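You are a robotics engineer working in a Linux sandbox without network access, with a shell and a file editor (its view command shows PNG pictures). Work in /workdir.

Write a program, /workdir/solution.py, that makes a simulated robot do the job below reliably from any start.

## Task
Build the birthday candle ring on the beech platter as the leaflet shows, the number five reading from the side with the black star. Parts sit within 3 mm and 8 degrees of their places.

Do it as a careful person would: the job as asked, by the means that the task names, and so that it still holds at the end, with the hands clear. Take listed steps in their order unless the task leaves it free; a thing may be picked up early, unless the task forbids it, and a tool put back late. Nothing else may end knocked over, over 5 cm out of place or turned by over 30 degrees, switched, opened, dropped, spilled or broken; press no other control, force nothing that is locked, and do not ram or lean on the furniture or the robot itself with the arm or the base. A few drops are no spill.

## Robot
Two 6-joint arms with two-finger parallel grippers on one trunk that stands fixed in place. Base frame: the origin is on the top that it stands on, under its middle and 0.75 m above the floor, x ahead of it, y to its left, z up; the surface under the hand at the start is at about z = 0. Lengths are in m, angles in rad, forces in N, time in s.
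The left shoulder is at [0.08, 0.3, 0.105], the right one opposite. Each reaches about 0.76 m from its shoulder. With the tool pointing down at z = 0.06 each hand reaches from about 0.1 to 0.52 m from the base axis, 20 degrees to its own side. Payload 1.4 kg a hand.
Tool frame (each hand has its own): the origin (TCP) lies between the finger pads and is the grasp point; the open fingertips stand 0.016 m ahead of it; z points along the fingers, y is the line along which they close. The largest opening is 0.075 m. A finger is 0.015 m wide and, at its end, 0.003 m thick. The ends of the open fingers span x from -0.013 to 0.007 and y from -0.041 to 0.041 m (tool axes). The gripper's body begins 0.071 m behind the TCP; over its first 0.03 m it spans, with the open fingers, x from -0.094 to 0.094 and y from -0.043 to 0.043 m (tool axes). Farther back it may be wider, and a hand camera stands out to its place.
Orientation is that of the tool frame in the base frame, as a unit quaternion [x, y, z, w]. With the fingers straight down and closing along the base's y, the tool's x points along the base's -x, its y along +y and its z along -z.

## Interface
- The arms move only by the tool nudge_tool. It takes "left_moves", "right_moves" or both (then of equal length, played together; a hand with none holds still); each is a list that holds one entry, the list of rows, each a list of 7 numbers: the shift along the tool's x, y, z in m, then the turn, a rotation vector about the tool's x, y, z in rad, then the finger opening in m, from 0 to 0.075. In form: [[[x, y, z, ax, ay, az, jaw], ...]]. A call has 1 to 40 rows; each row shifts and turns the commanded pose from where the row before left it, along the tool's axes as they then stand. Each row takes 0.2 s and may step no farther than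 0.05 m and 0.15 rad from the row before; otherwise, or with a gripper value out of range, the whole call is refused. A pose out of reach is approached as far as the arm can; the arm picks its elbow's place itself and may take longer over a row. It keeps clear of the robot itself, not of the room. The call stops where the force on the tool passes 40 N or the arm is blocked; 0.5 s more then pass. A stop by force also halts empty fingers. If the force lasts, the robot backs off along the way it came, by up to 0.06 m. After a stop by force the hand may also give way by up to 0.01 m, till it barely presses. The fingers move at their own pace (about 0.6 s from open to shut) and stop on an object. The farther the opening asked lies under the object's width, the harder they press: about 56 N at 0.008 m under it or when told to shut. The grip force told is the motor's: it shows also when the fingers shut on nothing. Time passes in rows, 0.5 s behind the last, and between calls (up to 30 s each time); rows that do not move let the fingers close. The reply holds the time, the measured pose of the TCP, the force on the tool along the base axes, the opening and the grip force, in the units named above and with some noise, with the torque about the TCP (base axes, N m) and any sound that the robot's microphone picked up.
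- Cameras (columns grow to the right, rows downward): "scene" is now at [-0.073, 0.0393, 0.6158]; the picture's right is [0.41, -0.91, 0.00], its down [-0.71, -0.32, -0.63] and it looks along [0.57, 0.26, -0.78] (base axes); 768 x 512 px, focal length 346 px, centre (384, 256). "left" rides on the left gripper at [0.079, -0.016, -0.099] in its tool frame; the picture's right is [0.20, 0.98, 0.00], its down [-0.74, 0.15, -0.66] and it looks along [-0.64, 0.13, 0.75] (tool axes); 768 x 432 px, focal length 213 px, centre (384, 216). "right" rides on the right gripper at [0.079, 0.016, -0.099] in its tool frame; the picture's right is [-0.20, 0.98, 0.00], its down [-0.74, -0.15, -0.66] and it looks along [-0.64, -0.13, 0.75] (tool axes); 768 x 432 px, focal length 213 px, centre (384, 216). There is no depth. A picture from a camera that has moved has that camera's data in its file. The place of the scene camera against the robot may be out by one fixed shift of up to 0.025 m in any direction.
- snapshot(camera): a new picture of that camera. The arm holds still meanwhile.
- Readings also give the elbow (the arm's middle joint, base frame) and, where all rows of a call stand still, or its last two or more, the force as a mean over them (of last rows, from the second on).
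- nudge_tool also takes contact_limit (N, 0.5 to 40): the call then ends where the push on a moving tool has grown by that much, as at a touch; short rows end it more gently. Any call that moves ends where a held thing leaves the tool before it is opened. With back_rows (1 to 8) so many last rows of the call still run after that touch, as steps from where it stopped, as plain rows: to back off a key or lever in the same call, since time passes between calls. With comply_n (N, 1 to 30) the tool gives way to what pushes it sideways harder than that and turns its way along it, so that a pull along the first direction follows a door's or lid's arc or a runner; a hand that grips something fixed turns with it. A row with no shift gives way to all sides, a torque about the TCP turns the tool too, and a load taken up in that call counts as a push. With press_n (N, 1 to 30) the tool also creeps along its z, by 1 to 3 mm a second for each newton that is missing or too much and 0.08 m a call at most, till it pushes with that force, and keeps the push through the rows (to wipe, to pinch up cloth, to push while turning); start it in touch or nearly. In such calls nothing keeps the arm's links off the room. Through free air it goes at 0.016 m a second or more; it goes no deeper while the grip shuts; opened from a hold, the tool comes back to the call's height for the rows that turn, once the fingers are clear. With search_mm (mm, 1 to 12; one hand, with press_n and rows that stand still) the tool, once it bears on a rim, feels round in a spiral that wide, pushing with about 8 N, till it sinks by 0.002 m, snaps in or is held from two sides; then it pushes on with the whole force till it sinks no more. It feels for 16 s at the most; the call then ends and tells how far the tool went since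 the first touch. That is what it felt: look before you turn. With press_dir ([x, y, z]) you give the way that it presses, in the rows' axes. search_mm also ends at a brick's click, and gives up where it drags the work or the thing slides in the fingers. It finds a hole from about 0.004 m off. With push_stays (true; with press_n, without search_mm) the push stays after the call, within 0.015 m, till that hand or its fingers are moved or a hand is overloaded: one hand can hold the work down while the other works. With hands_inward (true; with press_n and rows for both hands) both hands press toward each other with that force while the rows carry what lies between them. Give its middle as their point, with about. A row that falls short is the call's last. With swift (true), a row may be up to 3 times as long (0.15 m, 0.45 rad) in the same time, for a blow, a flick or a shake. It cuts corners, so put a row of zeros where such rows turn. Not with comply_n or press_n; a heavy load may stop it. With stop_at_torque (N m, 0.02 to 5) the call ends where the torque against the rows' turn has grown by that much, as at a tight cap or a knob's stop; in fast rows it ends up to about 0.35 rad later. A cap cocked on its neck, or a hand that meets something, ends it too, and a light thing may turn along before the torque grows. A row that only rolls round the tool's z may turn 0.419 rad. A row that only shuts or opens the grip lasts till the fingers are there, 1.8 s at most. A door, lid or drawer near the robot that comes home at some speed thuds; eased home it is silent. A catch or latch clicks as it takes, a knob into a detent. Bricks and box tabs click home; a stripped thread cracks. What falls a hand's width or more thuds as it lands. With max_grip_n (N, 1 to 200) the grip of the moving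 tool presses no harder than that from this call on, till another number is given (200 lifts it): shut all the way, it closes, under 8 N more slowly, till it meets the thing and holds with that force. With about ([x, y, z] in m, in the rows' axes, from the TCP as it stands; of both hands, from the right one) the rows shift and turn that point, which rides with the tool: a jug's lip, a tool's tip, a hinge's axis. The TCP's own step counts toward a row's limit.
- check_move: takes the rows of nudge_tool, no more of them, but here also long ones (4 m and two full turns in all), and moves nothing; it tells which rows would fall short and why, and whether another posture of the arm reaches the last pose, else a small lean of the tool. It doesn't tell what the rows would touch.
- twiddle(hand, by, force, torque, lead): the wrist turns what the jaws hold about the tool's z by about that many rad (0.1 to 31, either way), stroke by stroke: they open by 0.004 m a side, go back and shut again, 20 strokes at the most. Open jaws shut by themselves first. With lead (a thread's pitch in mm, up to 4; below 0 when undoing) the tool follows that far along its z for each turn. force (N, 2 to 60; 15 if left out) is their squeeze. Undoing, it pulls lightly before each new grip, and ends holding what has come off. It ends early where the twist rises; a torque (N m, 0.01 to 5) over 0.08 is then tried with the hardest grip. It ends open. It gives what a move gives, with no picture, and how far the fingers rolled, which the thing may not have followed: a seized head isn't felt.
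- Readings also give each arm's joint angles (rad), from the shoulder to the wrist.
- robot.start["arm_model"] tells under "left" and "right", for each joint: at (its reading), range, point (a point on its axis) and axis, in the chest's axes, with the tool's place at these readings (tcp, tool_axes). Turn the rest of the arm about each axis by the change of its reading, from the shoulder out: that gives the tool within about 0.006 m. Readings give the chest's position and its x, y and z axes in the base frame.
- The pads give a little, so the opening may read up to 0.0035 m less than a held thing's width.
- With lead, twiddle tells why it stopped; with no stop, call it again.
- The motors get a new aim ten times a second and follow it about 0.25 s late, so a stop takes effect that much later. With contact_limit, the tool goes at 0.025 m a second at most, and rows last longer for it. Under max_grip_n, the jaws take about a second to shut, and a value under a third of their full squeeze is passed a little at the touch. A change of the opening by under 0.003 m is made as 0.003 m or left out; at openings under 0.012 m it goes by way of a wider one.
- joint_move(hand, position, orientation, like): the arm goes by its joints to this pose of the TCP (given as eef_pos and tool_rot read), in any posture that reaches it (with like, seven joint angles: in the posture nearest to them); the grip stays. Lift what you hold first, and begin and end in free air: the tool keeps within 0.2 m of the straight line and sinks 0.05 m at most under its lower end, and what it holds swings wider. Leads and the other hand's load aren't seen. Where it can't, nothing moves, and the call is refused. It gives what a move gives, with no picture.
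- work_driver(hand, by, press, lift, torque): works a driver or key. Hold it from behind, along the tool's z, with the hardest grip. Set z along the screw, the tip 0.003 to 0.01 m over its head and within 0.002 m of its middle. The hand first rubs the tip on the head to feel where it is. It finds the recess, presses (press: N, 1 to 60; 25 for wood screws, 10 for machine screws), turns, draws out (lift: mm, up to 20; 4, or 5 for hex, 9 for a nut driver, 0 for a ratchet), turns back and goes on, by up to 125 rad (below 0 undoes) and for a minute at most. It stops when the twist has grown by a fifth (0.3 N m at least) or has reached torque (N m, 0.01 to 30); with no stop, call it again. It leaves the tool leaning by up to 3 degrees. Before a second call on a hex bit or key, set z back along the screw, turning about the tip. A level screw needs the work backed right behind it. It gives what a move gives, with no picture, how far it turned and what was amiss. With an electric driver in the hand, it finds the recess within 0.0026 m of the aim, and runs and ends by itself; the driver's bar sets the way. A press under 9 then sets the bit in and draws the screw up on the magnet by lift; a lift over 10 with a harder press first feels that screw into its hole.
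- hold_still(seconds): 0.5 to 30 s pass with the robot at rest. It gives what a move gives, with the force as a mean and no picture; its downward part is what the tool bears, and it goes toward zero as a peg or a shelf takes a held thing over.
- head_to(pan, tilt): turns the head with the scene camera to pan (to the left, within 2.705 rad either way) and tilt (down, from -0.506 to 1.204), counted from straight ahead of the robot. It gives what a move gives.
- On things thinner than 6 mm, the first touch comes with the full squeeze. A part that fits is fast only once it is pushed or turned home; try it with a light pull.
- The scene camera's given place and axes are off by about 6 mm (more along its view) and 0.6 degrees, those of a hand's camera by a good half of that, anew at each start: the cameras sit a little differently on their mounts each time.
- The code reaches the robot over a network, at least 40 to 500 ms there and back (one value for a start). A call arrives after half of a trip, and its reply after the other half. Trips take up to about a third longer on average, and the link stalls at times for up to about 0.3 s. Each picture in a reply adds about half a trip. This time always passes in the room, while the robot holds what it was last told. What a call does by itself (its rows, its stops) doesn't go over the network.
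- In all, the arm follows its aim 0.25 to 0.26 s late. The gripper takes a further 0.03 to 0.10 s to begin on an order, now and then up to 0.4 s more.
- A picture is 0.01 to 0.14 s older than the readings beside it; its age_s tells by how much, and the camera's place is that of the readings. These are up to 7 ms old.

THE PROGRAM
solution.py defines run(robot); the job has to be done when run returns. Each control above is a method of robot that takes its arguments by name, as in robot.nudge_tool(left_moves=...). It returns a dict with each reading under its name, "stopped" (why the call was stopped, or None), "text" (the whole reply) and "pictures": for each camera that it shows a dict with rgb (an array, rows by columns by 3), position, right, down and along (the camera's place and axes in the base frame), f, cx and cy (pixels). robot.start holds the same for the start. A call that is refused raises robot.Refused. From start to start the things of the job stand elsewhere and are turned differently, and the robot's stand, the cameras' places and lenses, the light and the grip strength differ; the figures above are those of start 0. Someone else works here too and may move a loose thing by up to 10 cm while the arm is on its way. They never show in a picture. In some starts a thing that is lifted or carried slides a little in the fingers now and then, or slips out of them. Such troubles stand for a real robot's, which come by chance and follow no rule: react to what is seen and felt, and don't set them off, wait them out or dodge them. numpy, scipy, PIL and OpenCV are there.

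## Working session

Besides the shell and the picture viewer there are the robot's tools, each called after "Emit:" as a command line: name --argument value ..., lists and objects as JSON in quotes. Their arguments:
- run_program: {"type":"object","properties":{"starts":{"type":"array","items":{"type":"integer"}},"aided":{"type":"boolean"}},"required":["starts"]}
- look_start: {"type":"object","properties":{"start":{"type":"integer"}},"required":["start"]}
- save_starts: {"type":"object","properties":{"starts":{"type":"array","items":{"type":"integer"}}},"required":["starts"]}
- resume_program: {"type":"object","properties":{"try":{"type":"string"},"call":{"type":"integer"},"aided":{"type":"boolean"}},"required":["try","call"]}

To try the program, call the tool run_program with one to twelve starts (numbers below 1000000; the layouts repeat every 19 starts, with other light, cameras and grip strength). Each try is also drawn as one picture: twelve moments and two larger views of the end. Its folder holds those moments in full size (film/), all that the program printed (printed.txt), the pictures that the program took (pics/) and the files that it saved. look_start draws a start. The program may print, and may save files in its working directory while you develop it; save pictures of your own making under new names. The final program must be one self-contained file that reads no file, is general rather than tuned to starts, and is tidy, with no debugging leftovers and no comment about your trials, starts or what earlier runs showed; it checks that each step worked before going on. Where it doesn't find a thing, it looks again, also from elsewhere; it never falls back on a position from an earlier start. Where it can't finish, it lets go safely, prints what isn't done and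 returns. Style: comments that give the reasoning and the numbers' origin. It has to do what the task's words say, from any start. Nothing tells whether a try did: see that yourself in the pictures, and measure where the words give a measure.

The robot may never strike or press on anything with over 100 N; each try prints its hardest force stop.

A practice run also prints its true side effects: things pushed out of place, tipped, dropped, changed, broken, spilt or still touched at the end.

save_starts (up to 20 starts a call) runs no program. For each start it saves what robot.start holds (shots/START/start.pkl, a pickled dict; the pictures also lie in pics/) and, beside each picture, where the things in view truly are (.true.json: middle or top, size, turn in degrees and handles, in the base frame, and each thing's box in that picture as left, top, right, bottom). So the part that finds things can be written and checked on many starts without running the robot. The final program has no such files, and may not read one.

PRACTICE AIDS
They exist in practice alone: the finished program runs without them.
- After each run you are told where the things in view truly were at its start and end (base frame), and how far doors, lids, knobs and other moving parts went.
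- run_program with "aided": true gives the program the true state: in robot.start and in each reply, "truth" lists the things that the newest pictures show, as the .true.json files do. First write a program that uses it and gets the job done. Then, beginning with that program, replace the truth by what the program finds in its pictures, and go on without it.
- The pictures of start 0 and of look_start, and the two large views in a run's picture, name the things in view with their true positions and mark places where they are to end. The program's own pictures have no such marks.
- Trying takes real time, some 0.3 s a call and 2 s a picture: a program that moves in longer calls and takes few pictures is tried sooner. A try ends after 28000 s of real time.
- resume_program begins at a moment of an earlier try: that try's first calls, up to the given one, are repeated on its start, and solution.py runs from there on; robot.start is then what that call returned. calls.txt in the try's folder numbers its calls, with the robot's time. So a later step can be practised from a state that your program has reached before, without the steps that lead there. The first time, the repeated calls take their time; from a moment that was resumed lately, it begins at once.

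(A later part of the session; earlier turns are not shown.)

```bash
cd /workdir; cat src/60_arm.py src/65_cell.py dev/lib.py dev/survey_run.py dev/t1.py dev/mont.py
```

```text
# ======================================================================================
# Moving an arm
# ======================================================================================

class Trouble(Exception):
    """A step didn't go as planned; the part is looked for and tried again."""


FAR = 0.02              # more room than this is as good as any
ROOM_ON_THE_WAY = 0.012  # the tool trails its command, which cuts corners by about this much
JOINT_SPARE = 0.05      # rad that plans keep from the limits, for corrections
PARKED = {"left": np.array([1.6, -0.25, 1.5, 1.48, 0, 0]), "right": np.array([-1.6, -0.25, 1.5, 1.48, 0, 0])}


class Arm:
    """Every move is reckoned from the pose that was last read. The command differs from that by no more
    than friction holds back (1 to 2 mm), so errors don't add up, whatever a stop has done to the command."""

    def __init__(self, cell, hand):
        self.cell, self.hand, self.calibration = cell, hand, cell.calibration
        self.jaw, self.held, self.grip = OPEN, None, None   # grip: the held part's pose in the tool's frame
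        self.trim = np.zeros(6)   # what the last picture showed beyond the calibration; holds nearby only
        self.pictures = 0

    def read(self, reply):
        self.q = joints_for(self.hand, read_pose(reply, self.hand))
        self.gap, self.force = reply[self.hand + "_finger_gap"], np.array(reply[self.hand + "_contact_force"])

    @property
    def tool(self):
        return nudged(self.calibration.frames(self.hand, self.q)[-1], self.trim)

    def joints(self, T):
        return self.calibration.joints(self.hand, T)

    def balls(self, q, jaw, load=None):
        """The links' balls and the hand's, with those of a load (given in the tool's frame), at joint angles q."""
        frames, hand = self.calibration.frames(self.hand, q), hand_balls(self.hand, jaw)
        links = [moved_balls(frame, balls) for frame, balls in zip(frames, LINK_BALLS)]
        return links, moved_balls(frames[-1], hand if load is None else np.r_[load, hand])

    def load(self):
        if self.held:
            points = apply(self.grip, self.held.kind.skin[::12])
            return np.c_[points, np.full(len(points), 1 * MM)]

    def clearance(self, q, jaw, bodies, load=None, other=None):
        """The room that is left at each row of joint angles; other: the other arm's joint angles."""
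        links, hand = self.balls(q, jaw, load)
        moving = np.concatenate([links[2], links[3], hand], 1)
        coarse = np.concatenate([hand[:, :-len(PALM_BALLS) - 1:10], hand[:, -len(PALM_BALLS) - 1:]], 1)
        partner = self.cell.other(self)
        others, other_hand = partner.balls(partner.q if other is None else other, partner.jaw)
        others = np.vstack([*others, other_hand[::10], other_hand[-len(PALM_BALLS) - 1:]])
        return np.min([self.cell.clearance(moving, bodies),
                       pair_clearance(coarse, np.concatenate(links[:2], 1)) + 0.005,
                       pair_clearance(np.concatenate([*links[1:], coarse], 1), others) - 0.01], axis=0)

    def send(self, poses, **options):
        """Runs through poses as the robot reads them, from where the tool is. Returns why it stopped, if it did."""
        rows = rows_along([tool_pose(self.hand, self.q), *poses], self.jaw)
        for k in range(0, len(rows), 40):
            reply = self.cell.call("nudge_tool", **{self.hand + "_moves": [rows[k:k + 40]]}, **options)
            if reply["stopped"]:
                return reply["stopped"]

    def set_jaw(self, opening, **options):
        self.jaw = float(np.clip(opening, 0, OPEN))
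        self.send([tool_pose(self.hand, self.q)] * 3, **options)

    def slide(self, T, pace=0.012, **options):
        """Straight to the true pose T, at `pace` metres a row."""
        goal = self.joints(nudged(T, -self.trim))
        if joint_room(goal) < 0.005:
            raise Trouble("out of reach")
        return self.send(straight(tool_pose(self.hand, self.q), tool_pose(self.hand, goal), pace, 0.08)[1:], **options)

    def settle(self, T, within=0.5 * MM, point=np.zeros(3)):
        """Brings the tool to T, correcting for friction until `point` (in its frame) is where it should be."""
        for _ in range(5):
            if size((apply(T, point) - apply(self.tool, point)) * (1, 1, 0.5)) < within \
                    and size(step_to(self.tool, T)[3:]) < 1 * DEG:
                return
            if self.slide(T):
                raise Trouble("the hand met something")

    def raised(self, q, lift):
        """Joint angles with the tool higher up; where the wrist can't keep it as steep, it tips outward."""
        up = joints_for(self.hand, shifted(tool_pose(self.hand, q), lift * UP))
        return np.clip(up, JOINT_MIN + JOINT_SPARE, JOINT_MAX - JOINT_SPARE) if lift else q

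    def path(self, stops, pace):
        """Joint angles on straight lines between the stops, close enough for rows of nudge_tool."""
        legs = []
        for a, b in zip(stops, stops[1:]):
            poses = tool_pose(self.hand, np.linspace(a, b, 9))
            steps = np.array([step_to(A, B) for A, B in zip(poses, poses[1:])])
            count = 8 * max(size(steps[:, :3]).max() / pace, size(steps[:, 3:]).max() / (4 * pace))
            legs.append(np.linspace(a, b, int(count) + 2)[1:])
        return np.vstack(legs)

    def route(self, goal):
        """Stops on a free way to the goal: the lowest arc that is clear, else a detour by a random posture."""
        bodies, load, rng = self.cell.obstacles(), self.load(), np.random.default_rng(0)
        ends = self.clearance(np.array([self.q, goal]), self.jaw, bodies, load) - 1 * MM
        lifts = sorted(((a, b) for a in (0, 0.025, 0.05, 0.08, 0.12) for b in (0, 0.025, 0.05, 0.08, 0.12)), key=sum)
        for k in range(len(lifts) + 120):
            a, b = lifts[k] if k < len(lifts) else rng.uniform(0, 0.1, 2)
            vias = [self.raised(self.q, a), self.raised(goal, b)]
            if k >= len(lifts):
                middle = (self.q + goal + PARKED[self.hand] * (0, 2, 2, 2, 0, 0)) / (2, 4, 4, 4, 4, 2)
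                vias.insert(1, np.clip(middle + rng.normal(0, 0.3, 6), JOINT_MIN + 0.1, JOINT_MAX - 0.1))
            stops = [self.q, *vias, goal]
            path = self.path(stops, 0.012)
            tips = tool_pose(self.hand, path)[:, :3, 3]
            # Next to the ends there may be little room, but it has to grow on the way.
            needed = np.minimum(ends[0] + 0.12 * size(tips - tips[0]), ends[1] + 0.12 * size(tips - tips[-1]))
            if joint_room(np.array(vias)).min() > 0 and \
                    (self.clearance(path, self.jaw, bodies, load) >= np.minimum(needed, ROOM_ON_THE_WAY)).all():
                return stops
        raise Trouble("no free way")

    def travel(self, goal):
        if np.abs(goal - self.q).max() < 0.02:
            return
        stops = self.route(goal)
        self.trim = np.zeros(6)
        stopped = self.send(tool_pose(self.hand, self.path(stops, 0.024)))
        miss = step_to(tool_pose(self.hand, self.q), tool_pose(self.hand, goal))
        if stopped or size(miss[:3]) > 0.015 or size(miss[3:]) > 5 * DEG:
            raise Trouble(f"the {self.hand} arm didn't get there ({stopped})")


# ======================================================================================
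# The workplace: what is known of it, and looking at it
# ======================================================================================

# The leaflet leans back by 30 degrees. In its frame u runs to the right and v up the sheet (mm).
LEANING = pose(rotation=turn(1, 30 * DEG)) @ UPRIGHT
LEAFLET = Shape([Prism(box(-210, 210, 0, 308), -60, 0, frame=LEANING)], spacing=0.02)
# Beside the board stand a chair (left) and a bowl (right); the hand stays above both.
SURROUNDINGS = Body(Shape([Prism(box(-330, 500, 425, 800), 0, 140), Prism(box(-150, 400, -800, -385), 0, 70)],
                          spacing=0.05), np.eye(4))
TALLEST = 0.095          # a candle in its rack, with the wick
ARM_NOISE = np.linalg.inv(trust_of(0.8, 0.3))   # what the calibration leaves unexplained from pose to pose
# Where parts may lie: on and around the board.
GROUND = np.mgrid[-0.28:0.2:0.04, -0.38:0.4:0.04, 0.02:0.03].reshape(3, -1).T


def board_in(view):
    """The board's pose, but for a half turn: the wood-coloured rectangle in a top view made from the picture."""
    cell, corner = 0.005, np.array([-0.2, -0.8])
    ground = np.concatenate([np.stack(np.mgrid[:200, :380], -1) * cell + corner, np.full((200, 380, 1), BOARD_TOP * MM)], -1)
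    red, green, blue = np.moveaxis(np.log(view.sample(view.rgb, view.project(ground)) + 4.0), -1, 0)
    seen = view.shows(ground.reshape(-1, 3)).reshape(red.shape)
    warm, yellow = (c - np.median(c[seen]) for c in (red - green, green - blue))   # most of the room is grey
    wood = (warm > 0.05) & (warm < 0.4) & (yellow > 0.2) & (yellow < 0.9)
    votes, best = (np.where(wood, 1.0, -0.5) * seen).astype(np.float32), None
    offsets = np.stack(np.mgrid[-80:81, -80:81], -1) * cell
    half, middle = (KIT.shape.high - KIT.shape.low)[:2] / 2, KIT.shape.middle * (1, 1, 0)
    for yaw in np.arange(-90, 90, 2) * DEG:
        outside = (np.abs(offsets @ turn(2, yaw)[:2, :2]) - half).max(-1)
        scores = cv2.filter2D(votes, -1, np.where(outside < 0, 1.0, -1.0 * (outside < 0.03)), borderType=cv2.BORDER_CONSTANT)
        if best is None or scores.max() > best[0]:
            best = scores.max(), corner + cell * np.array(np.unravel_index(scores.argmax(), scores.shape)), yaw
    return [level(*best[1], 0, best[2] + half_turn) @ pose(-middle) for half_turn in (0, np.pi)]


class Cell:
    def __init__(self, robot):
        self.robot, self.calibration = robot, Calibration(np.eye(4))
        self.arms = [Arm(self, hand) for hand in HANDS]
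        self.parts, self.floor = [], TALLEST   # until the parts are found, the hands stay above them all
        self.leaflet = None
        self.rng = np.random.default_rng(0)
        for arm in self.arms:
            arm.read(robot.start)

    def other(self, arm):
        return self.arms[arm is self.arms[0]]

    def call(self, control, **arguments):
        reply = getattr(self.robot, control)(**arguments)
        for arm in self.arms:
            arm.read(reply)
            if arm.held:
                arm.held.pose = arm.tool @ arm.grip
        return reply

    def bodies(self):
        return [KIT, *self.parts]

    def obstacles(self, *without):
        held = [arm.held for arm in self.arms]
        fixed = [KIT, SURROUNDINGS, self.leaflet, Body(STAND, self.calibration.base())]
        return [body for body in fixed + self.parts if body not in without and body not in held]

    def clearance(self, balls, bodies):
        """The room left by each of a stack of sets of balls."""
        centres, radii = balls[..., :3].reshape(-1, 3), balls[..., 3].ravel()
        room = np.minimum(centres[:, 2] - radii - self.floor, FAR)
        for body in bodies:
            corners = apply(body.pose, np.array(np.meshgrid(*zip(body.shape.low, body.shape.high))).reshape(3, -1).T)
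            near = np.flatnonzero(centres[:, 2] - radii < corners[:, 2].max() + FAR)
            for axis in (1, 0):
                beyond = np.abs(centres[near, axis] - corners[:, axis].mean()) - np.ptp(corners[:, axis]) / 2
                near = near[beyond < radii[near] + FAR]
            if len(near):
                room[near] = np.minimum(room[near], body.distance(centres[near], radii[near].max() + FAR) - radii[near])
        return room.reshape(balls.shape[:-1]).min(-1)

    def robot_balls(self, looking=None):
        """What hides things from the head's camera, or from that of the arm `looking`."""
        balls = []
        for arm in self.arms:
            links, hand = arm.balls(arm.q, arm.gap)
            balls += links[:3] if arm is looking else [*links, hand[::6] + (0, 0, 0, 0.004), hand[-len(PALM_BALLS) - 1:]]
        return np.vstack(balls)

    def find_kit(self):
        """Folds both arms away from the table, then finds the board with the head's camera, turning the head if need be."""
        for arm in self.arms:
            folded = PARKED[arm.hand] * (0, 1, 1, 1, 1, 1)
            arm.send(tool_pose(arm.hand, arm.path([arm.q, folded, PARKED[arm.hand]], 0.024)))
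        for pan in (None, 0.0, 0.8, -0.8):
            if pan is not None:
                self.call("head_to", pan=pan, tilt=1.0)
            picture = self.robot.snapshot(camera="scene")["pictures"]["scene"]
            camera, balls, found = camera_of(picture), self.robot_balls(), []
            for board in board_in(View(picture, camera, balls)):
                view = View(picture, inv(board) @ camera, moved_balls(inv(board), balls))
                found.append((locate_camera(view, [KIT], np.linalg.inv(trust_of(12, 1)), 0.6, 12), view))
            fit, view = max(found, key=lambda pair: pair[0].support)
            if fit.support > 0.53 and fit.count > 300:
                base = view.camera @ inv(camera)
                self.calibration.state[:4] = *base[:2, 3], 0, yaw_of(base)
                return view
        raise Trouble("the board with the platter isn't to be seen")

    def look_from_head(self):
        picture = self.robot.snapshot(camera="scene")["pictures"]["scene"]
        view = View(picture, self.calibration.base() @ camera_of(picture), self.robot_balls())
        fit = locate_camera(view, self.bodies(), np.linalg.inv(trust_of(12, 0.8)), 0.55, 20)
        return view if fit.support > 0.5 else None

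    def look(self, arm):
        """A picture from the arm's camera, with that camera located. It trims the arm's pose and calibration."""
        picture = self.robot.snapshot(camera=arm.hand)["pictures"][arm.hand]
        calibration = self.calibration
        arm.q = joints_for(arm.hand, camera_of(picture) @ inv(MOUNT[arm.hand]))
        expected, rates = calibration.expect(lambda: calibration.camera(arm.hand, arm.q))
        view = View(picture, expected, self.robot_balls(arm), calibration.mount(arm.hand), arm.gap)
        standing = [body for body in self.bodies() if body is not arm.held]
        known = arm.pictures > 2
        fit = locate_camera(view, standing, rates @ calibration.covariance @ rates.T + 4 * ARM_NOISE,
                            0.45 if known else 0.62, 8 if known else 30)
        view.located = fit.support > 0.35 and fit.count > 150
        if view.located:
            calibration.learn(expected, rates, fit.pose, ARM_NOISE + 9 * np.linalg.inv(fit.information + np.eye(6)))
            arm.pictures += 1
            if known:
                arm.trim = step_to(calibration.frames(arm.hand, arm.q)[-1], view.camera @ inv(calibration.mount(arm.hand)))
        else:
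            view.camera = nudged(calibration.frames(arm.hand, arm.q)[-1], arm.trim) @ calibration.mount(arm.hand)
        view.mount = calibration.mount(arm.hand)
        return view

    def learn_mount(self, arm, views):
        """The fingers' outlines show how the camera sits on the hand."""
        nominal, calibration = MOUNT[arm.hand], self.calibration
        sights = [(View({"rgb": v.rgb, "f": v.f, "cx": v.centre[0] + 0.5, "cy": v.centre[1] + 0.5}, nominal),
                   *finger_edges(nominal, v.gap)) for v in views]
        fit = Fit(sights, nominal, nominal, trust_of(3, 0.3) * len(views), (6, 5, 4, 3) + FINE)
        if fit.support > 0.4:
            expected, rates = calibration.expect(lambda: calibration.mount(arm.hand))
            noise = np.linalg.inv(fit.information / len(views) + np.eye(6)) + np.linalg.inv(trust_of(0.2, 0.03))
            calibration.learn(expected, rates, nominal @ inv(fit.pose) @ nominal, noise)
        return fit

    def look_at(self, arm, points, weights):
        """Takes the arm to where its camera sees the most of the weighted points, from near by and with
        enough of the kit in the picture to locate it, and looks."""
        q = self.rng.uniform((-2, -0.9, 0.9, 0.5, -0.7, -1.9), (2, 1.0, 2.6, 1.48, 0.7, 1.9), (6000, 6))
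        tools = self.calibration.frames(arm.hand, q)[-1]
        usable = (tools[:, 2, 3] > 0.1) & (tools[:, 2, 3] < 0.22) & (tilt_of(tools) > 130 * DEG)
        q, cameras = q[usable], inv(tools[usable] @ MOUNT[arm.hand])

        def sharpness(points):
            """1 for a point that is seen from 0.25 m or less, falling off beyond; 0 behind the hand or outside."""
            x, y, z = np.moveaxis(apply(cameras, points), -1, 0)
            seen = (np.abs(x) < 1.5 * z) & (np.abs(y) < 0.9 * z) & ((y < -0.25 * z) | (np.abs(x) > 0.85 * z))
            return seen * np.minimum(0.25 / size(np.stack([x, y, z], -1)), 1) ** 2

        merit = sharpness(points) @ weights * np.minimum(sharpness(KIT.shape.points[::60]).mean(1) / 0.3, 1) ** 2
        q = q[np.argsort(-merit * (1 - 0.05 * np.abs(q - arm.q).max(1)))[:150]]
        for goal in q[arm.clearance(q, arm.jaw, self.obstacles(), arm.load()) > 0.015][:3]:
            try:
                arm.travel(goal)
                return self.look(arm)
            except Trouble:
                continue
        raise Trouble("no place to look from")
# loads the program's parts for offline work
import glob,pickle,json,sys,os,time
for _f in sorted(glob.glob('/workdir/src/[1-8]*.py')): exec(compile(open(_f).read(),_f,'exec'))
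np.set_printoptions(precision=2,suppress=True,linewidth=170)
def draw(view,bodies,k=2,others=None,col=(0,255,255),im=None):
    if im is None: im=cv2.resize(view.rgb,None,fx=k,fy=k,interpolation=cv2.INTER_CUBIC)
    for b in bodies:
        W,_=view.edges_of(b,others or bodies)
        for x,y in (view.project(W)+.5)*k-.5: cv2.circle(im,(int(x*16),int(y*16)),9,col,-1,cv2.LINE_AA,4)
    return im
def save(name,ims,nc=2):
    h=max(i.shape[0] for i in ims); w=max(i.shape[1] for i in ims); M=np.zeros((h*((len(ims)+nc-1)//nc),w*nc,3),'u1')
    for n,i in enumerate(ims): M[n//nc*h:n//nc*h+i.shape[0],n%nc*w:n%nc*w+i.shape[1]]=i
    cv2.imwrite('/workdir/v/'+name+'.png',M[...,::-1])
def truth_K(things):
    p=[t for t in things if t['name']=='beech platter'][0]; return level(*p['centre'][:2],0,(p['yaw']+90)*DEG)

import pickle,io,contextlib,time,traceback
def run(robot):
    with contextlib.redirect_stdout(open('out.txt','w')):
        try: go(robot)
        except Exception: print(traceback.format_exc())
def go(robot):
    np.set_printoptions(precision=2,suppress=True,linewidth=170)
    truth=list(robot.start.get('truth',[])); snap=robot.snapshot
    class R:
        start=robot.start
        def __getattr__(s,n): return getattr(robot,n)
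        def snapshot(s,**k):
            r=snap(**k); truth.extend(r.get('truth',[])); return r
    t=time.process_time()
    cell=Cell(R()); views=[cell.find_kit()]; print('kit',cell.calibration.state[:4]*1e3,'true',inv(level(*truth[0]['centre'][:2],0,(truth[0]['yaw']+90)*DEG))[:2,3]*1e3,time.process_time()-t)
    cell.leaflet=Body(LEAFLET,level(.17,-.065))
    arm=min(cell.arms,key=lambda a:size(apply(cell.calibration.base(),ARM_BASE[a.hand])))
    w=np.ones(len(GROUND))
    for i in range(8):
        t=time.process_time()
        v=cell.look_at(arm,GROUND,w); views.append(v)
        seen=v.shows(GROUND); w*=1-.8*seen*np.minimum(.25/size(GROUND-v.eye),1)**2
        print(i,arm.q,v.located,arm.trim[:3]*1e3,arm.trim[3:]/DEG,w.mean(),w.max(),time.process_time()-t)
        if i==2: f=cell.learn_mount(arm,views[1:]); print('mount',f.support,cell.calibration._of(arm.hand)[2]*1e3)
    print(cell.calibration.state[:4]*1e3,cell.calibration._of(arm.hand)/[[DEG],[DEG],[MM]])
    arm.travel(PARKED[arm.hand]*[-.9,1,1,1,1,1]); views.append(cell.look_from_head())
    pickle.dump(dict(views=[{k:x for k,x in vars(v).items() if k!='image'} for v in views if v],truth=truth,state=cell.calibration.state),open('survey.pkl','wb'))
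import time; t=time.time()
exec(open('/workdir/dev/lib.py').read()); print('import',time.time()-t,len(FINGER_BALLS),len(KIT.shape.points),[len(k.skin) for k in (RED,FIVE,CUP,CANDLE,HEART)])
D=pickle.load(open('runs/006_start7/log.pkl','rb')); K=truth_K(D['start']['truth']); cal=Calibration(inv(K)@level(.008,-.01,0,.01)); ims=[]
floor=np.linalg.inv(trust_of(.6,.2))
for i,l in enumerate(D['log']):
    h=l['cam']; t=time.time()
    fr={g:cal.frames(g,joints_for(g,read_pose(l,g))) for g in HANDS}
    balls=np.vstack([moved_balls(fr[g][f],b) for g in HANDS for f,b in LINK_BALLS if g!=h or f<3]+[moved_balls(fr[g][-1],hand_balls(g,l[g+'_finger_gap'])) for g in HANDS if g!=h])
    if h=='scene':
        v=View(l['pic'],cal.base()@camera_of(l['pic']),balls); fit=locate_camera(v,[KIT],np.linalg.inv(trust_of(12,.7)),.5,10); print(i,h,fit.support,fit.count,step_to(cal.base()@camera_of(l['pic']),v.camera)*1e3)
    else:
        q=joints_for(h,camera_of(l['pic'])@inv(MOUNT[h])); T,H=cal.expect(lambda:cal.camera(h,q)); v=View(l['pic'],T,balls,cal.mount(h),l[h+'_finger_gap'])
        fit=locate_camera(v,[KIT],H@cal.covariance@H.T+floor*4,.5,25); e=step_to(T,fit.pose)
        if fit.support>.45 and fit.count>150: cal.learn(T,H,fit.pose,floor+4*np.linalg.inv(fit.information))
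        print(i,h,round(fit.support,2),fit.count,e[:3]*1e3,e[3:]/DEG,round(time.time()-t,2))
    if i in (30,31,36,37,39,40):
        im=draw(v,[KIT],1)
        if h!='scene':
            P=v.eye+unit(v.rays(np.mgrid[0:768:6,0:432:6].reshape(2,-1).T*1.))*2
        else: P=v.eye+unit(v.rays(np.mgrid[0:768:6,0:512:6].reshape(2,-1).T*1.))*2
        for x,y in v.project(P[~v.shows(P)]): cv2.circle(im,(int(x+.5),int(y+.5)),1,(255,0,0),-1)
        ims.append(im)
save('a',ims); print(cal.state[:4],cal._of('right')/[[DEG],[DEG],[MM]])
import sys
from PIL import Image,ImageDraw
out=sys.argv[1]; fs=sys.argv[2:]; nc=2
M=Image.new('RGB',(768*nc,432*((len(fs)+nc-1)//nc)))
for i,f in enumerate(fs):
    im=Image.open(f).convert('RGB')
    if 'scene' not in f: im=im.rotate(180)
    ImageDraw.Draw(im).text((5,5),f.split('/')[-1],fill='red'); M.paste(im,(i%nc*768,i//nc*432))
M.save(out)
```

View /workdir/start0/pics/000_scene.png

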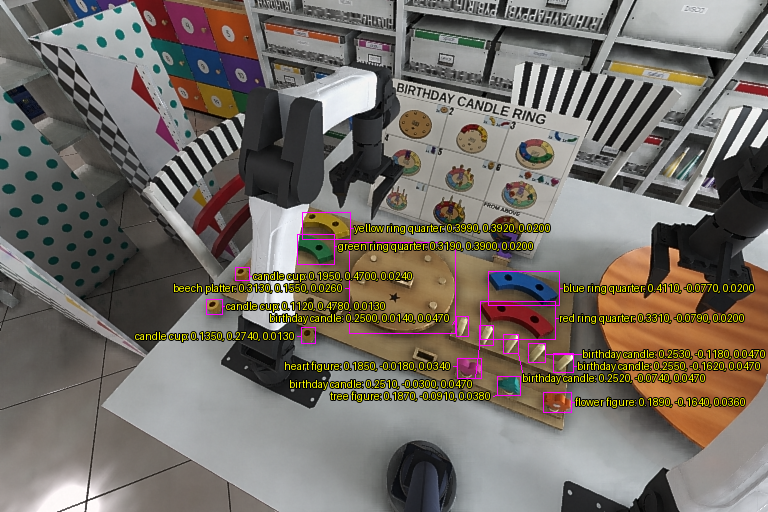

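Emit:
run_program --starts '[21,22,23,24,25,26,27,28,29]' --aided true

```text
start 21: the program ran to its end; ended at 52 s after 21 calls; force stops 0; side effects: none; picture: runs/009_start21/film.png
truly, at the start (base frame, m): beech platter middle [0.315, 0.366, 0.026], turned -89.0 degrees; red ring quarter middle [0.334, 0.131, 0.02], turned -89.0 degrees; yellow ring quarter middle [0.402, 0.603, 0.02], turned -89.0 degrees; green ring quarter middle [0.322, 0.601, 0.02], turned -89.0 degrees; blue ring quarter middle [0.414, 0.133, 0.02], turned -89.0 degrees; candle cup middle [0.16, 0.495, 0.024], turned 175.0 degrees; birthday candle middle [0.253, 0.224, 0.047], turned -89.0 degrees; candle cup middle [0.132, 0.606, 0.013], turned 126.0 degrees; birthday candle middle [0.254, 0.18, 0.047], turned -89.0 degrees; candle cup middle [0.2, 0.573, 0.024], turned -89.0 degrees; birthday candle middle [0.255, 0.136, 0.047], turned -89.0 degrees; candle cup middle [0.094, 0.667, 0.013], turned -98.0 degrees; birthday candle middle [0.256, 0.092, 0.047], turned -89.0 degrees; candle cup middle [0.087, 0.463, 0.013], turned -150.0 degrees; birthday candle middle [0.257, 0.048, 0.047], turned -89.0 degrees; heart figure middle [0.188, 0.193, 0.034], turned -89.0 degrees
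truly, at the end (base frame, m): beech platter middle [0.315, 0.366, 0.026], turned -89.0 degrees; yellow ring quarter middle [0.402, 0.603, 0.02], turned -89.0 degrees; green ring quarter middle [0.322, 0.601, 0.02], turned -89.0 degrees; candle cup middle [0.16, 0.495, 0.024], turned 175.0 degrees; birthday candle middle [0.253, 0.224, 0.047], turned -89.0 degrees; candle cup middle [0.132, 0.606, 0.013], turned 126.0 degrees; candle cup middle [0.2, 0.573, 0.024], turned -89.0 degrees; candle cup middle [0.094, 0.667, 0.013], turned -98.0 degrees; candle cup middle [0.087, 0.463, 0.013], turned -150.0 degrees; heart figure middle [0.188, 0.193, 0.034], turned -89.0 degrees; number five middle [0.186, 0.268, 0.05], turned -89.0 degrees; spinner arrow middle [0.18, -0.558, 0.018], turned -90.0 degrees; orange game wedge middle [0.287, -0.512, 0.025], turned -90.0 degrees; red game wedge middle [0.287, -0.608, 0.025], turned -90.0 degrees; spinner base middle [0.295, -0.78, 0.033], turned -90.0 degrees; blue game wedge middle [0.392, -0.608, 0.025], turned -90.0 degrees

start 22: the program ran to its end; ended at 57 s after 21 calls; force stops 0; side effects: none; picture: runs/009_start22/film.png
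truly, at the start (base frame, m): beech platter middle [0.3, 0.345, 0.026], turned -90.0 degrees; red ring quarter middle [0.313, 0.11, 0.02], turned -90.0 degrees; yellow ring quarter middle [0.393, 0.58, 0.02], turned -90.0 degrees; green ring quarter middle [0.313, 0.58, 0.02], turned -90.0 degrees; blue ring quarter middle [0.393, 0.11, 0.02], turned -90.0 degrees; candle cup middle [0.19, 0.663, 0.024], turned -90.0 degrees; birthday candle middle [0.234, 0.205, 0.047], turned -90.0 degrees; candle cup middle [0.117, 0.461, 0.012], turned 90.0 degrees; birthday candle middle [0.234, 0.161, 0.047], turned -90.0 degrees; candle cup middle [0.463, 0.376, 0.012], turned 89.0 degrees; birthday candle middle [0.234, 0.117, 0.047], turned -90.0 degrees; candle cup middle [0.163, 0.562, 0.024], turned 75.0 degrees; birthday candle middle [0.234, 0.073, 0.047], turned -90.0 degrees; candle cup middle [0.138, 0.716, 0.012], turned -173.0 degrees; birthday candle middle [0.234, 0.029, 0.047], turned -90.0 degrees; heart figure middle [0.371, 0.209, 0.034], turned 175.0 degrees
truly, at the end (base frame, m): beech platter middle [0.3, 0.345, 0.026], turned -90.0 degrees; red ring quarter middle [0.313, 0.11, 0.02], turned -90.0 degrees; yellow ring quarter middle [0.393, 0.58, 0.02], turned -90.0 degrees; green ring quarter middle [0.313, 0.58, 0.02], turned -90.0 degrees; blue ring quarter middle [0.393, 0.11, 0.02], turned -90.0 degrees; candle cup middle [0.19, 0.663, 0.024], turned -90.0 degrees; birthday candle middle [0.234, 0.205, 0.047], turned -90.0 degrees; birthday candle middle [0.234, 0.161, 0.047], turned -90.0 degrees; candle cup middle [0.463, 0.376, 0.012], turned 89.0 degrees; birthday candle middle [0.234, 0.117, 0.047], turned -90.0 degrees; candle cup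 middle [0.163, 0.562, 0.024], turned 75.0 degrees; birthday candle middle [0.234, 0.073, 0.047], turned -90.0 degrees; birthday candle middle [0.234, 0.029, 0.047], turned -90.0 degrees; tree figure middle [0.168, 0.102, 0.038], turned -90.0 degrees; number five middle [0.08, 0.537, 0.039], turned 2.0 degrees; spinner arrow middle [0.18, -0.558, 0.018], turned -90.0 degrees

start 23: the program ran to its end; ended at 60 s after 21 calls; force stops 0; side effects: none; picture: runs/009_start23/film.png
truly, at the start (base frame, m): beech platter middle [0.312, 0.348, 0.026], turned -91.0 degrees; red ring quarter middle [0.32, 0.113, 0.02], turned -91.0 degrees; yellow ring quarter middle [0.408, 0.581, 0.02], turned -91.0 degrees; green ring quarter middle [0.328, 0.583, 0.02], turned -91.0 degrees; blue ring quarter middle [0.408, 0.122, 0.02], turned 88.0 degrees; candle cup middle [0.119, 0.7, 0.013], turned 179.0 degrees; birthday candle middle [0.243, 0.209, 0.047], turned -91.0 degrees; candle cup middle [0.071, 0.555, 0.013], turned 34.0 degrees; birthday candle middle [0.243, 0.165, 0.047], turned -91.0 degrees; candle cup middle [0.162, 0.623, 0.024], turned 26.0 degrees; birthday candle middle [0.242, 0.121, 0.047], turned -91.0 degrees; candle cup middle [0.089, 0.608, 0.013], turned 162.0 degrees; birthday candle middle [0.241, 0.077, 0.047], turned -91.0 degrees; candle cup middle [0.158, 0.57, 0.024], turned 52.0 degrees; birthday candle middle [0.241, 0.033, 0.047], turned -91.0 degrees; heart figure middle [0.177, 0.18, 0.034], turned -91.0 degrees
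truly, at the end (base frame, m): beech platter middle [0.312, 0.348, 0.026], turned -91.0 degrees; red ring quarter middle [0.32, 0.113, 0.02], turned -91.0 degrees; yellow ring quarter middle [0.408, 0.581, 0.02], turned -91.0 degrees; green ring quarter middle [0.328, 0.583, 0.02], turned -91.0 degrees; birthday candle middle [0.243, 0.209, 0.047], turned -91.0 degrees; candle cup middle [0.071, 0.555, 0.013], turned 34.0 degrees; birthday candle middle [0.243, 0.165, 0.047], turned -91.0 degrees; birthday candle middle [0.242, 0.121, 0.047], turned -91.0 degrees; candle cup middle [0.089, 0.608, 0.013], turned 162.0 degrees; birthday candle middle [0.241, 0.077, 0.047], turned -91.0 degrees; candle cup middle [0.158, 0.57, 0.024], turned 52.0 degrees; heart figure middle [0.177, 0.18, 0.034], turned -91.0 degrees; tree figure middle [0.176, 0.107, 0.038], turned -91.0 degrees; flower figure middle [0.203, 0.06, 0.036], turned 179.0 degrees; number five middle [0.16, 0.477, 0.05], turned 138.0 degrees; spinner arrow middle [0.18, -0.558, 0.018], turned -90.0 degrees

start 24: the program ran to its end; ended at 64 s after 21 calls; force stops 0; side effects: none; picture: runs/009_start24/film.png
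truly, at the start (base frame, m): beech platter middle [0.3, 0.445, 0.026], turned -90.0 degrees; red ring quarter middle [0.313, 0.21, 0.02], turned -90.0 degrees; yellow ring quarter middle [0.393, 0.68, 0.02], turned -90.0 degrees; green ring quarter middle [0.313, 0.68, 0.02], turned -90.0 degrees; blue ring quarter middle [0.393, 0.21, 0.02], turned -90.0 degrees; candle cup middle [0.095, 0.594, 0.013], turned -60.0 degrees; birthday candle middle [0.234, 0.305, 0.047], turned -90.0 degrees; candle cup middle [0.112, 0.772, 0.013], turned 139.0 degrees; birthday candle middle [0.234, 0.261, 0.047], turned -90.0 degrees; candle cup middle [0.106, 0.628, 0.012], turned -89.0 degrees; birthday candle middle [0.234, 0.217, 0.047], turned -90.0 degrees; candle cup middle [0.155, 0.595, 0.024], turned -96.0 degrees; birthday candle middle [0.234, 0.173, 0.047], turned -90.0 degrees; candle cup middle [0.108, 0.691, 0.012], turned -89.0 degrees; birthday candle middle [0.234, 0.129, 0.047], turned -90.0 degrees; heart figure middle [0.168, 0.275, 0.034], turned -90.0 degrees
truly, at the end (base frame, m): beech platter middle [0.3, 0.445, 0.026], turned -90.0 degrees; red ring quarter middle [0.313, 0.21, 0.02], turned -90.0 degrees; yellow ring quarter middle [0.393, 0.68, 0.02], turned -90.0 degrees; green ring quarter middle [0.313, 0.68, 0.02], turned -90.0 degrees; blue ring quarter middle [0.393, 0.21, 0.02], turned -90.0 degrees; candle cup middle [0.095, 0.594, 0.013], turned -60.0 degrees; birthday candle middle [0.234, 0.305, 0.047], turned -90.0 degrees; candle cup middle [0.112, 0.772, 0.013], turned 139.0 degrees; birthday candle middle [0.234, 0.261, 0.047], turned -90.0 degrees; candle cup middle [0.106, 0.628, 0.012], turned -89.0 degrees; birthday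 candle middle [0.234, 0.217, 0.047], turned -90.0 degrees; candle cup middle [0.155, 0.595, 0.024], turned -96.0 degrees; birthday candle middle [0.234, 0.173, 0.047], turned -90.0 degrees; candle cup middle [0.108, 0.691, 0.012], turned -89.0 degrees; birthday candle middle [0.234, 0.129, 0.047], turned -90.0 degrees; heart figure middle [0.168, 0.275, 0.034], turned -90.0 degrees

start 25: the program ran to its end; ended at 58 s after 21 calls; force stops 0; side effects: none; picture: runs/009_start25/film.png
truly, at the start (base frame, m): beech platter middle [0.32, 0.355, 0.026], turned -92.0 degrees; red ring quarter middle [0.325, 0.12, 0.02], turned -92.0 degrees; yellow ring quarter middle [0.42, 0.587, 0.02], turned -92.0 degrees; green ring quarter middle [0.341, 0.59, 0.02], turned -92.0 degrees; blue ring quarter middle [0.448, 0.083, 0.02], turned 1.0 degrees; candle cup middle [0.195, 0.723, 0.012], turned -2.0 degrees; birthday candle middle [0.25, 0.218, 0.047], turned -92.0 degrees; candle cup middle [0.099, 0.5, 0.013], turned 31.0 degrees; birthday candle middle [0.249, 0.174, 0.047], turned -92.0 degrees; candle cup middle [0.173, 0.62, 0.024], turned -115.0 degrees; birthday candle middle [0.247, 0.13, 0.047], turned -92.0 degrees; candle cup middle [0.188, 0.502, 0.024], turned 73.0 degrees; birthday candle middle [0.246, 0.086, 0.047], turned -92.0 degrees; candle cup middle [0.214, 0.461, 0.024], turned -92.0 degrees; birthday candle middle [0.244, 0.042, 0.047], turned -92.0 degrees; heart figure middle [0.183, 0.19, 0.034], turned -92.0 degrees
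truly, at the end (base frame, m): beech platter middle [0.32, 0.355, 0.026], turned -92.0 degrees; red ring quarter middle [0.325, 0.12, 0.02], turned -92.0 degrees; yellow ring quarter middle [0.42, 0.587, 0.02], turned -92.0 degrees; green ring quarter middle [0.341, 0.59, 0.02], turned -92.0 degrees; birthday candle middle [0.25, 0.218, 0.047], turned -92.0 degrees; candle cup middle [0.099, 0.5, 0.013], turned 31.0 degrees; birthday candle middle [0.249, 0.174, 0.047], turned -92.0 degrees; birthday candle middle [0.247, 0.13, 0.047], turned -92.0 degrees; candle cup middle [0.188, 0.502, 0.024], turned 73.0 degrees; birthday candle middle [0.246, 0.086, 0.047], turned -92.0 degrees; candle cup middle [0.214, 0.461, 0.024], turned -92.0 degrees; birthday candle middle [0.244, 0.042, 0.047], turned -92.0 degrees; heart figure middle [0.183, 0.19, 0.034], turned -92.0 degrees; flower figure middle [0.178, 0.044, 0.036], turned -92.0 degrees; number five middle [0.185, 0.265, 0.05], turned -92.0 degrees; spinner arrow middle [0.18, -0.558, 0.018], turned -90.0 degrees

start 26: the program ran to its end; ended at 57 s after 21 calls; force stops 0; side effects: none; picture: runs/009_start26/film.png
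truly, at the start (base frame, m): beech platter middle [0.3, 0.045, 0.026], turned -90.0 degrees; red ring quarter middle [0.321, -0.157, 0.02], turned -106.0 degrees; yellow ring quarter middle [0.393, 0.28, 0.02], turned -90.0 degrees; green ring quarter middle [0.313, 0.28, 0.02], turned -90.0 degrees; blue ring quarter middle [0.429, -0.172, 0.02], turned -89.0 degrees; candle cup middle [0.111, 0.224, 0.012], turned -90.0 degrees; birthday candle middle [0.234, -0.095, 0.047], turned -90.0 degrees; birthday candle middle [0.234, -0.139, 0.047], turned -90.0 degrees; candle cup middle [0.116, 0.162, 0.013], turned -72.0 degrees; birthday candle middle [0.234, -0.183, 0.047], turned -90.0 degrees; candle cup middle [0.144, 0.282, 0.024], turned 141.0 degrees; birthday candle middle [0.234, -0.227, 0.047], turned -90.0 degrees; candle cup middle [0.472, -0.004, 0.012], turned 89.0 degrees; birthday candle middle [0.234, -0.271, 0.047], turned -90.0 degrees; heart figure middle [0.168, -0.125, 0.034], turned -90.0 degrees; tree figure middle [0.168, -0.198, 0.038], turned -90.0 degrees
truly, at the end (base frame, m): beech platter middle [0.3, 0.045, 0.026], turned -90.0 degrees; red ring quarter middle [0.321, -0.157, 0.02], turned -106.0 degrees; green ring quarter middle [0.313, 0.28, 0.02], turned -90.0 degrees; blue ring quarter middle [0.429, -0.172, 0.02], turned -89.0 degrees; candle cup middle [0.111, 0.224, 0.012], turned -90.0 degrees; birthday candle middle [0.234, -0.095, 0.047], turned -90.0 degrees; birthday candle middle [0.234, -0.139, 0.047], turned -90.0 degrees; candle cup middle [0.116, 0.162, 0.013], turned -72.0 degrees; birthday candle middle [0.234, -0.183, 0.047], turned -90.0 degrees; candle cup middle [0.144, 0.282, 0.024], turned 141.0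 degrees; birthday candle middle [0.234, -0.227, 0.047], turned -90.0 degrees; candle cup middle [0.472, -0.004, 0.012], turned 89.0 degrees; birthday candle middle [0.234, -0.271, 0.047], turned -90.0 degrees; heart figure middle [0.168, -0.125, 0.034], turned -90.0 degrees; tree figure middle [0.168, -0.198, 0.038], turned -90.0 degrees; flower figure middle [0.168, -0.271, 0.036], turned -90.0 degrees

start 27: the program ran to its end; ended at 57 s after 21 calls; force stops 0; side effects: none; picture: runs/009_start27/film.png
truly, at the start (base frame, m): beech platter middle [0.3, 0.445, 0.026], turned -90.0 degrees; red ring quarter middle [0.313, 0.21, 0.02], turned -90.0 degrees; yellow ring quarter middle [0.393, 0.68, 0.02], turned -90.0 degrees; green ring quarter middle [0.313, 0.68, 0.02], turned -90.0 degrees; blue ring quarter middle [0.393, 0.21, 0.02], turned -90.0 degrees; candle cup middle [0.074, 0.67, 0.013], turned -119.0 degrees; birthday candle middle [0.234, 0.305, 0.047], turned -90.0 degrees; candle cup middle [0.115, 0.642, 0.012], turned 92.0 degrees; birthday candle middle [0.234, 0.261, 0.047], turned -90.0 degrees; candle cup middle [0.146, 0.803, 0.013], turned 28.0 degrees; birthday candle middle [0.234, 0.217, 0.047], turned -90.0 degrees; candle cup middle [0.121, 0.596, 0.013], turned 160.0 degrees; birthday candle middle [0.234, 0.173, 0.047], turned -90.0 degrees; candle cup middle [0.082, 0.549, 0.013], turned 89.0 degrees; birthday candle middle [0.234, 0.129, 0.047], turned -90.0 degrees; heart figure middle [0.455, 0.324, 0.023], turned -97.0 degrees
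truly, at the end (base frame, m): beech platter middle [0.3, 0.445, 0.026], turned -90.0 degrees; red ring quarter middle [0.313, 0.21, 0.02], turned -90.0 degrees; yellow ring quarter middle [0.393, 0.68, 0.02], turned -90.0 degrees; green ring quarter middle [0.313, 0.68, 0.02], turned -90.0 degrees; blue ring quarter middle [0.393, 0.21, 0.02], turned -90.0 degrees; candle cup middle [0.074, 0.67, 0.013], turned -119.0 degrees; birthday candle middle [0.234, 0.305, 0.047], turned -90.0 degrees; candle cup middle [0.115, 0.642, 0.012], turned 92.0 degrees; birthday candle middle [0.234, 0.261, 0.047], turned -90.0 degrees; birthday candle middle [0.234, 0.217, 0.047], turned -90.0 degrees; candle cup middle [0.121, 0.596, 0.013], turned 160.0 degrees; birthday candle middle [0.234, 0.173, 0.047], turned -90.0 degrees; candle cup middle [0.082, 0.549, 0.013], turned 89.0 degrees; birthday candle middle [0.234, 0.129, 0.047], turned -90.0 degrees; heart figure middle [0.455, 0.324, 0.023], turned -97.0 degrees; tree figure middle [0.168, 0.202, 0.038], turned -90.0 degrees

start 28: the program ran to its end; ended at 57 s after 21 calls; force stops 0; side effects: none; picture: runs/009_start28/film.png
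truly, at the start (base frame, m): beech platter middle [0.306, 0.353, 0.026], turned -89.0 degrees; red ring quarter middle [0.3, 0.141, 0.02], turned -96.0 degrees; yellow ring quarter middle [0.395, 0.589, 0.02], turned -89.0 degrees; green ring quarter middle [0.315, 0.588, 0.02], turned -89.0 degrees; blue ring quarter middle [0.413, 0.153, 0.02], turned -86.0 degrees; candle cup middle [0.103, 0.707, 0.013], turned 68.0 degrees; birthday candle middle [0.242, 0.212, 0.047], turned -89.0 degrees; candle cup middle [0.112, 0.659, 0.013], turned -50.0 degrees; birthday candle middle [0.242, 0.168, 0.047], turned -89.0 degrees; candle cup middle [0.146, 0.483, 0.024], turned 23.0 degrees; birthday candle middle [0.243, 0.124, 0.047], turned -89.0 degrees; candle cup middle [0.088, 0.454, 0.013], turned -46.0 degrees; birthday candle middle [0.244, 0.08, 0.047], turned -89.0 degrees; candle cup middle [0.106, 0.604, 0.013], turned -104.0 degrees; birthday candle middle [0.244, 0.036, 0.047], turned -89.0 degrees; heart figure middle [0.176, 0.181, 0.034], turned -89.0 degrees
truly, at the end (base frame, m): beech platter middle [0.306, 0.353, 0.026], turned -89.0 degrees; yellow ring quarter middle [0.395, 0.589, 0.02], turned -89.0 degrees; green ring quarter middle [0.315, 0.588, 0.02], turned -89.0 degrees; candle cup middle [0.103, 0.707, 0.013], turned 68.0 degrees; birthday candle middle [0.242, 0.212, 0.047], turned -89.0 degrees; candle cup middle [0.112, 0.659, 0.013], turned -50.0 degrees; candle cup middle [0.146, 0.483, 0.024], turned 23.0 degrees; birthday candle middle [0.243, 0.124, 0.047], turned -89.0 degrees; candle cup middle [0.088, 0.454, 0.013], turned -46.0 degrees; candle cup middle [0.106, 0.604, 0.013], turned -104.0 degrees; heart figure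 middle [0.176, 0.181, 0.034], turned -89.0 degrees; flower figure middle [0.178, 0.035, 0.036], turned -89.0 degrees; number five middle [0.11, 0.547, 0.039], turned 16.0 degrees; spinner arrow middle [0.18, -0.558, 0.018], turned -90.0 degrees; red game wedge middle [0.287, -0.608, 0.025], turned -90.0 degrees; candle ring board middle [0.296, 0.352, 0.014], turned -89.0 degrees

start 29: the program ran to its end; ended at 56 s after 21 calls; force stops 0; side effects: none; picture: runs/009_start29/film.png
truly, at the start (base frame, m): beech platter middle [0.3, 0.345, 0.026], turned -90.0 degrees; red ring quarter middle [0.313, 0.11, 0.02], turned -90.0 degrees; yellow ring quarter middle [0.393, 0.58, 0.02], turned -90.0 degrees; green ring quarter middle [0.313, 0.58, 0.02], turned -90.0 degrees; blue ring quarter middle [0.388, 0.081, 0.02], turned -90.0 degrees; candle cup middle [0.089, 0.574, 0.013], turned -1.0 degrees; birthday candle middle [0.234, 0.205, 0.047], turned -90.0 degrees; candle cup middle [0.144, 0.507, 0.024], turned 72.0 degrees; birthday candle middle [0.234, 0.161, 0.047], turned -90.0 degrees; candle cup middle [0.112, 0.565, 0.012], turned 70.0 degrees; birthday candle middle [0.234, 0.117, 0.047], turned -90.0 degrees; candle cup middle [0.115, 0.444, 0.013], turned 94.0 degrees; birthday candle middle [0.234, 0.073, 0.047], turned -90.0 degrees; candle cup middle [0.104, 0.654, 0.012], turned -88.0 degrees; birthday candle middle [0.234, 0.029, 0.047], turned -90.0 degrees; heart figure middle [0.466, 0.089, 0.023], turned -164.0 degrees
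truly, at the end (base frame, m): beech platter middle [0.3, 0.345, 0.026], turned -90.0 degrees; red ring quarter middle [0.313, 0.11, 0.02], turned -90.0 degrees; yellow ring quarter middle [0.393, 0.58, 0.02], turned -90.0 degrees; green ring quarter middle [0.313, 0.58, 0.02], turned -90.0 degrees; candle cup middle [0.089, 0.574, 0.013], turned -1.0 degrees; birthday candle middle [0.234, 0.205, 0.047], turned -90.0 degrees; candle cup middle [0.144, 0.507, 0.024], turned 72.0 degrees; birthday candle middle [0.234, 0.161, 0.047], turned -90.0 degrees; candle cup middle [0.112, 0.565, 0.012], turned 70.0 degrees; candle cup middle [0.104, 0.654, 0.012], turned -88.0 degrees; tree figure middle [0.168, 0.102, 0.038], turned -90.0 degrees; flower figure middle [0.168, 0.029, 0.036], turned -90.0 degrees; number five middle [0.198, 0.171, 0.05], turned -90.0 degrees; spinner arrow middle [0.18, -0.558, 0.018], turned -90.0 degrees; orange game wedge middle [0.287, -0.512, 0.025], turned -90.0 degrees; red game wedge middle [0.287, -0.608, 0.025], turned -90.0 degrees
```

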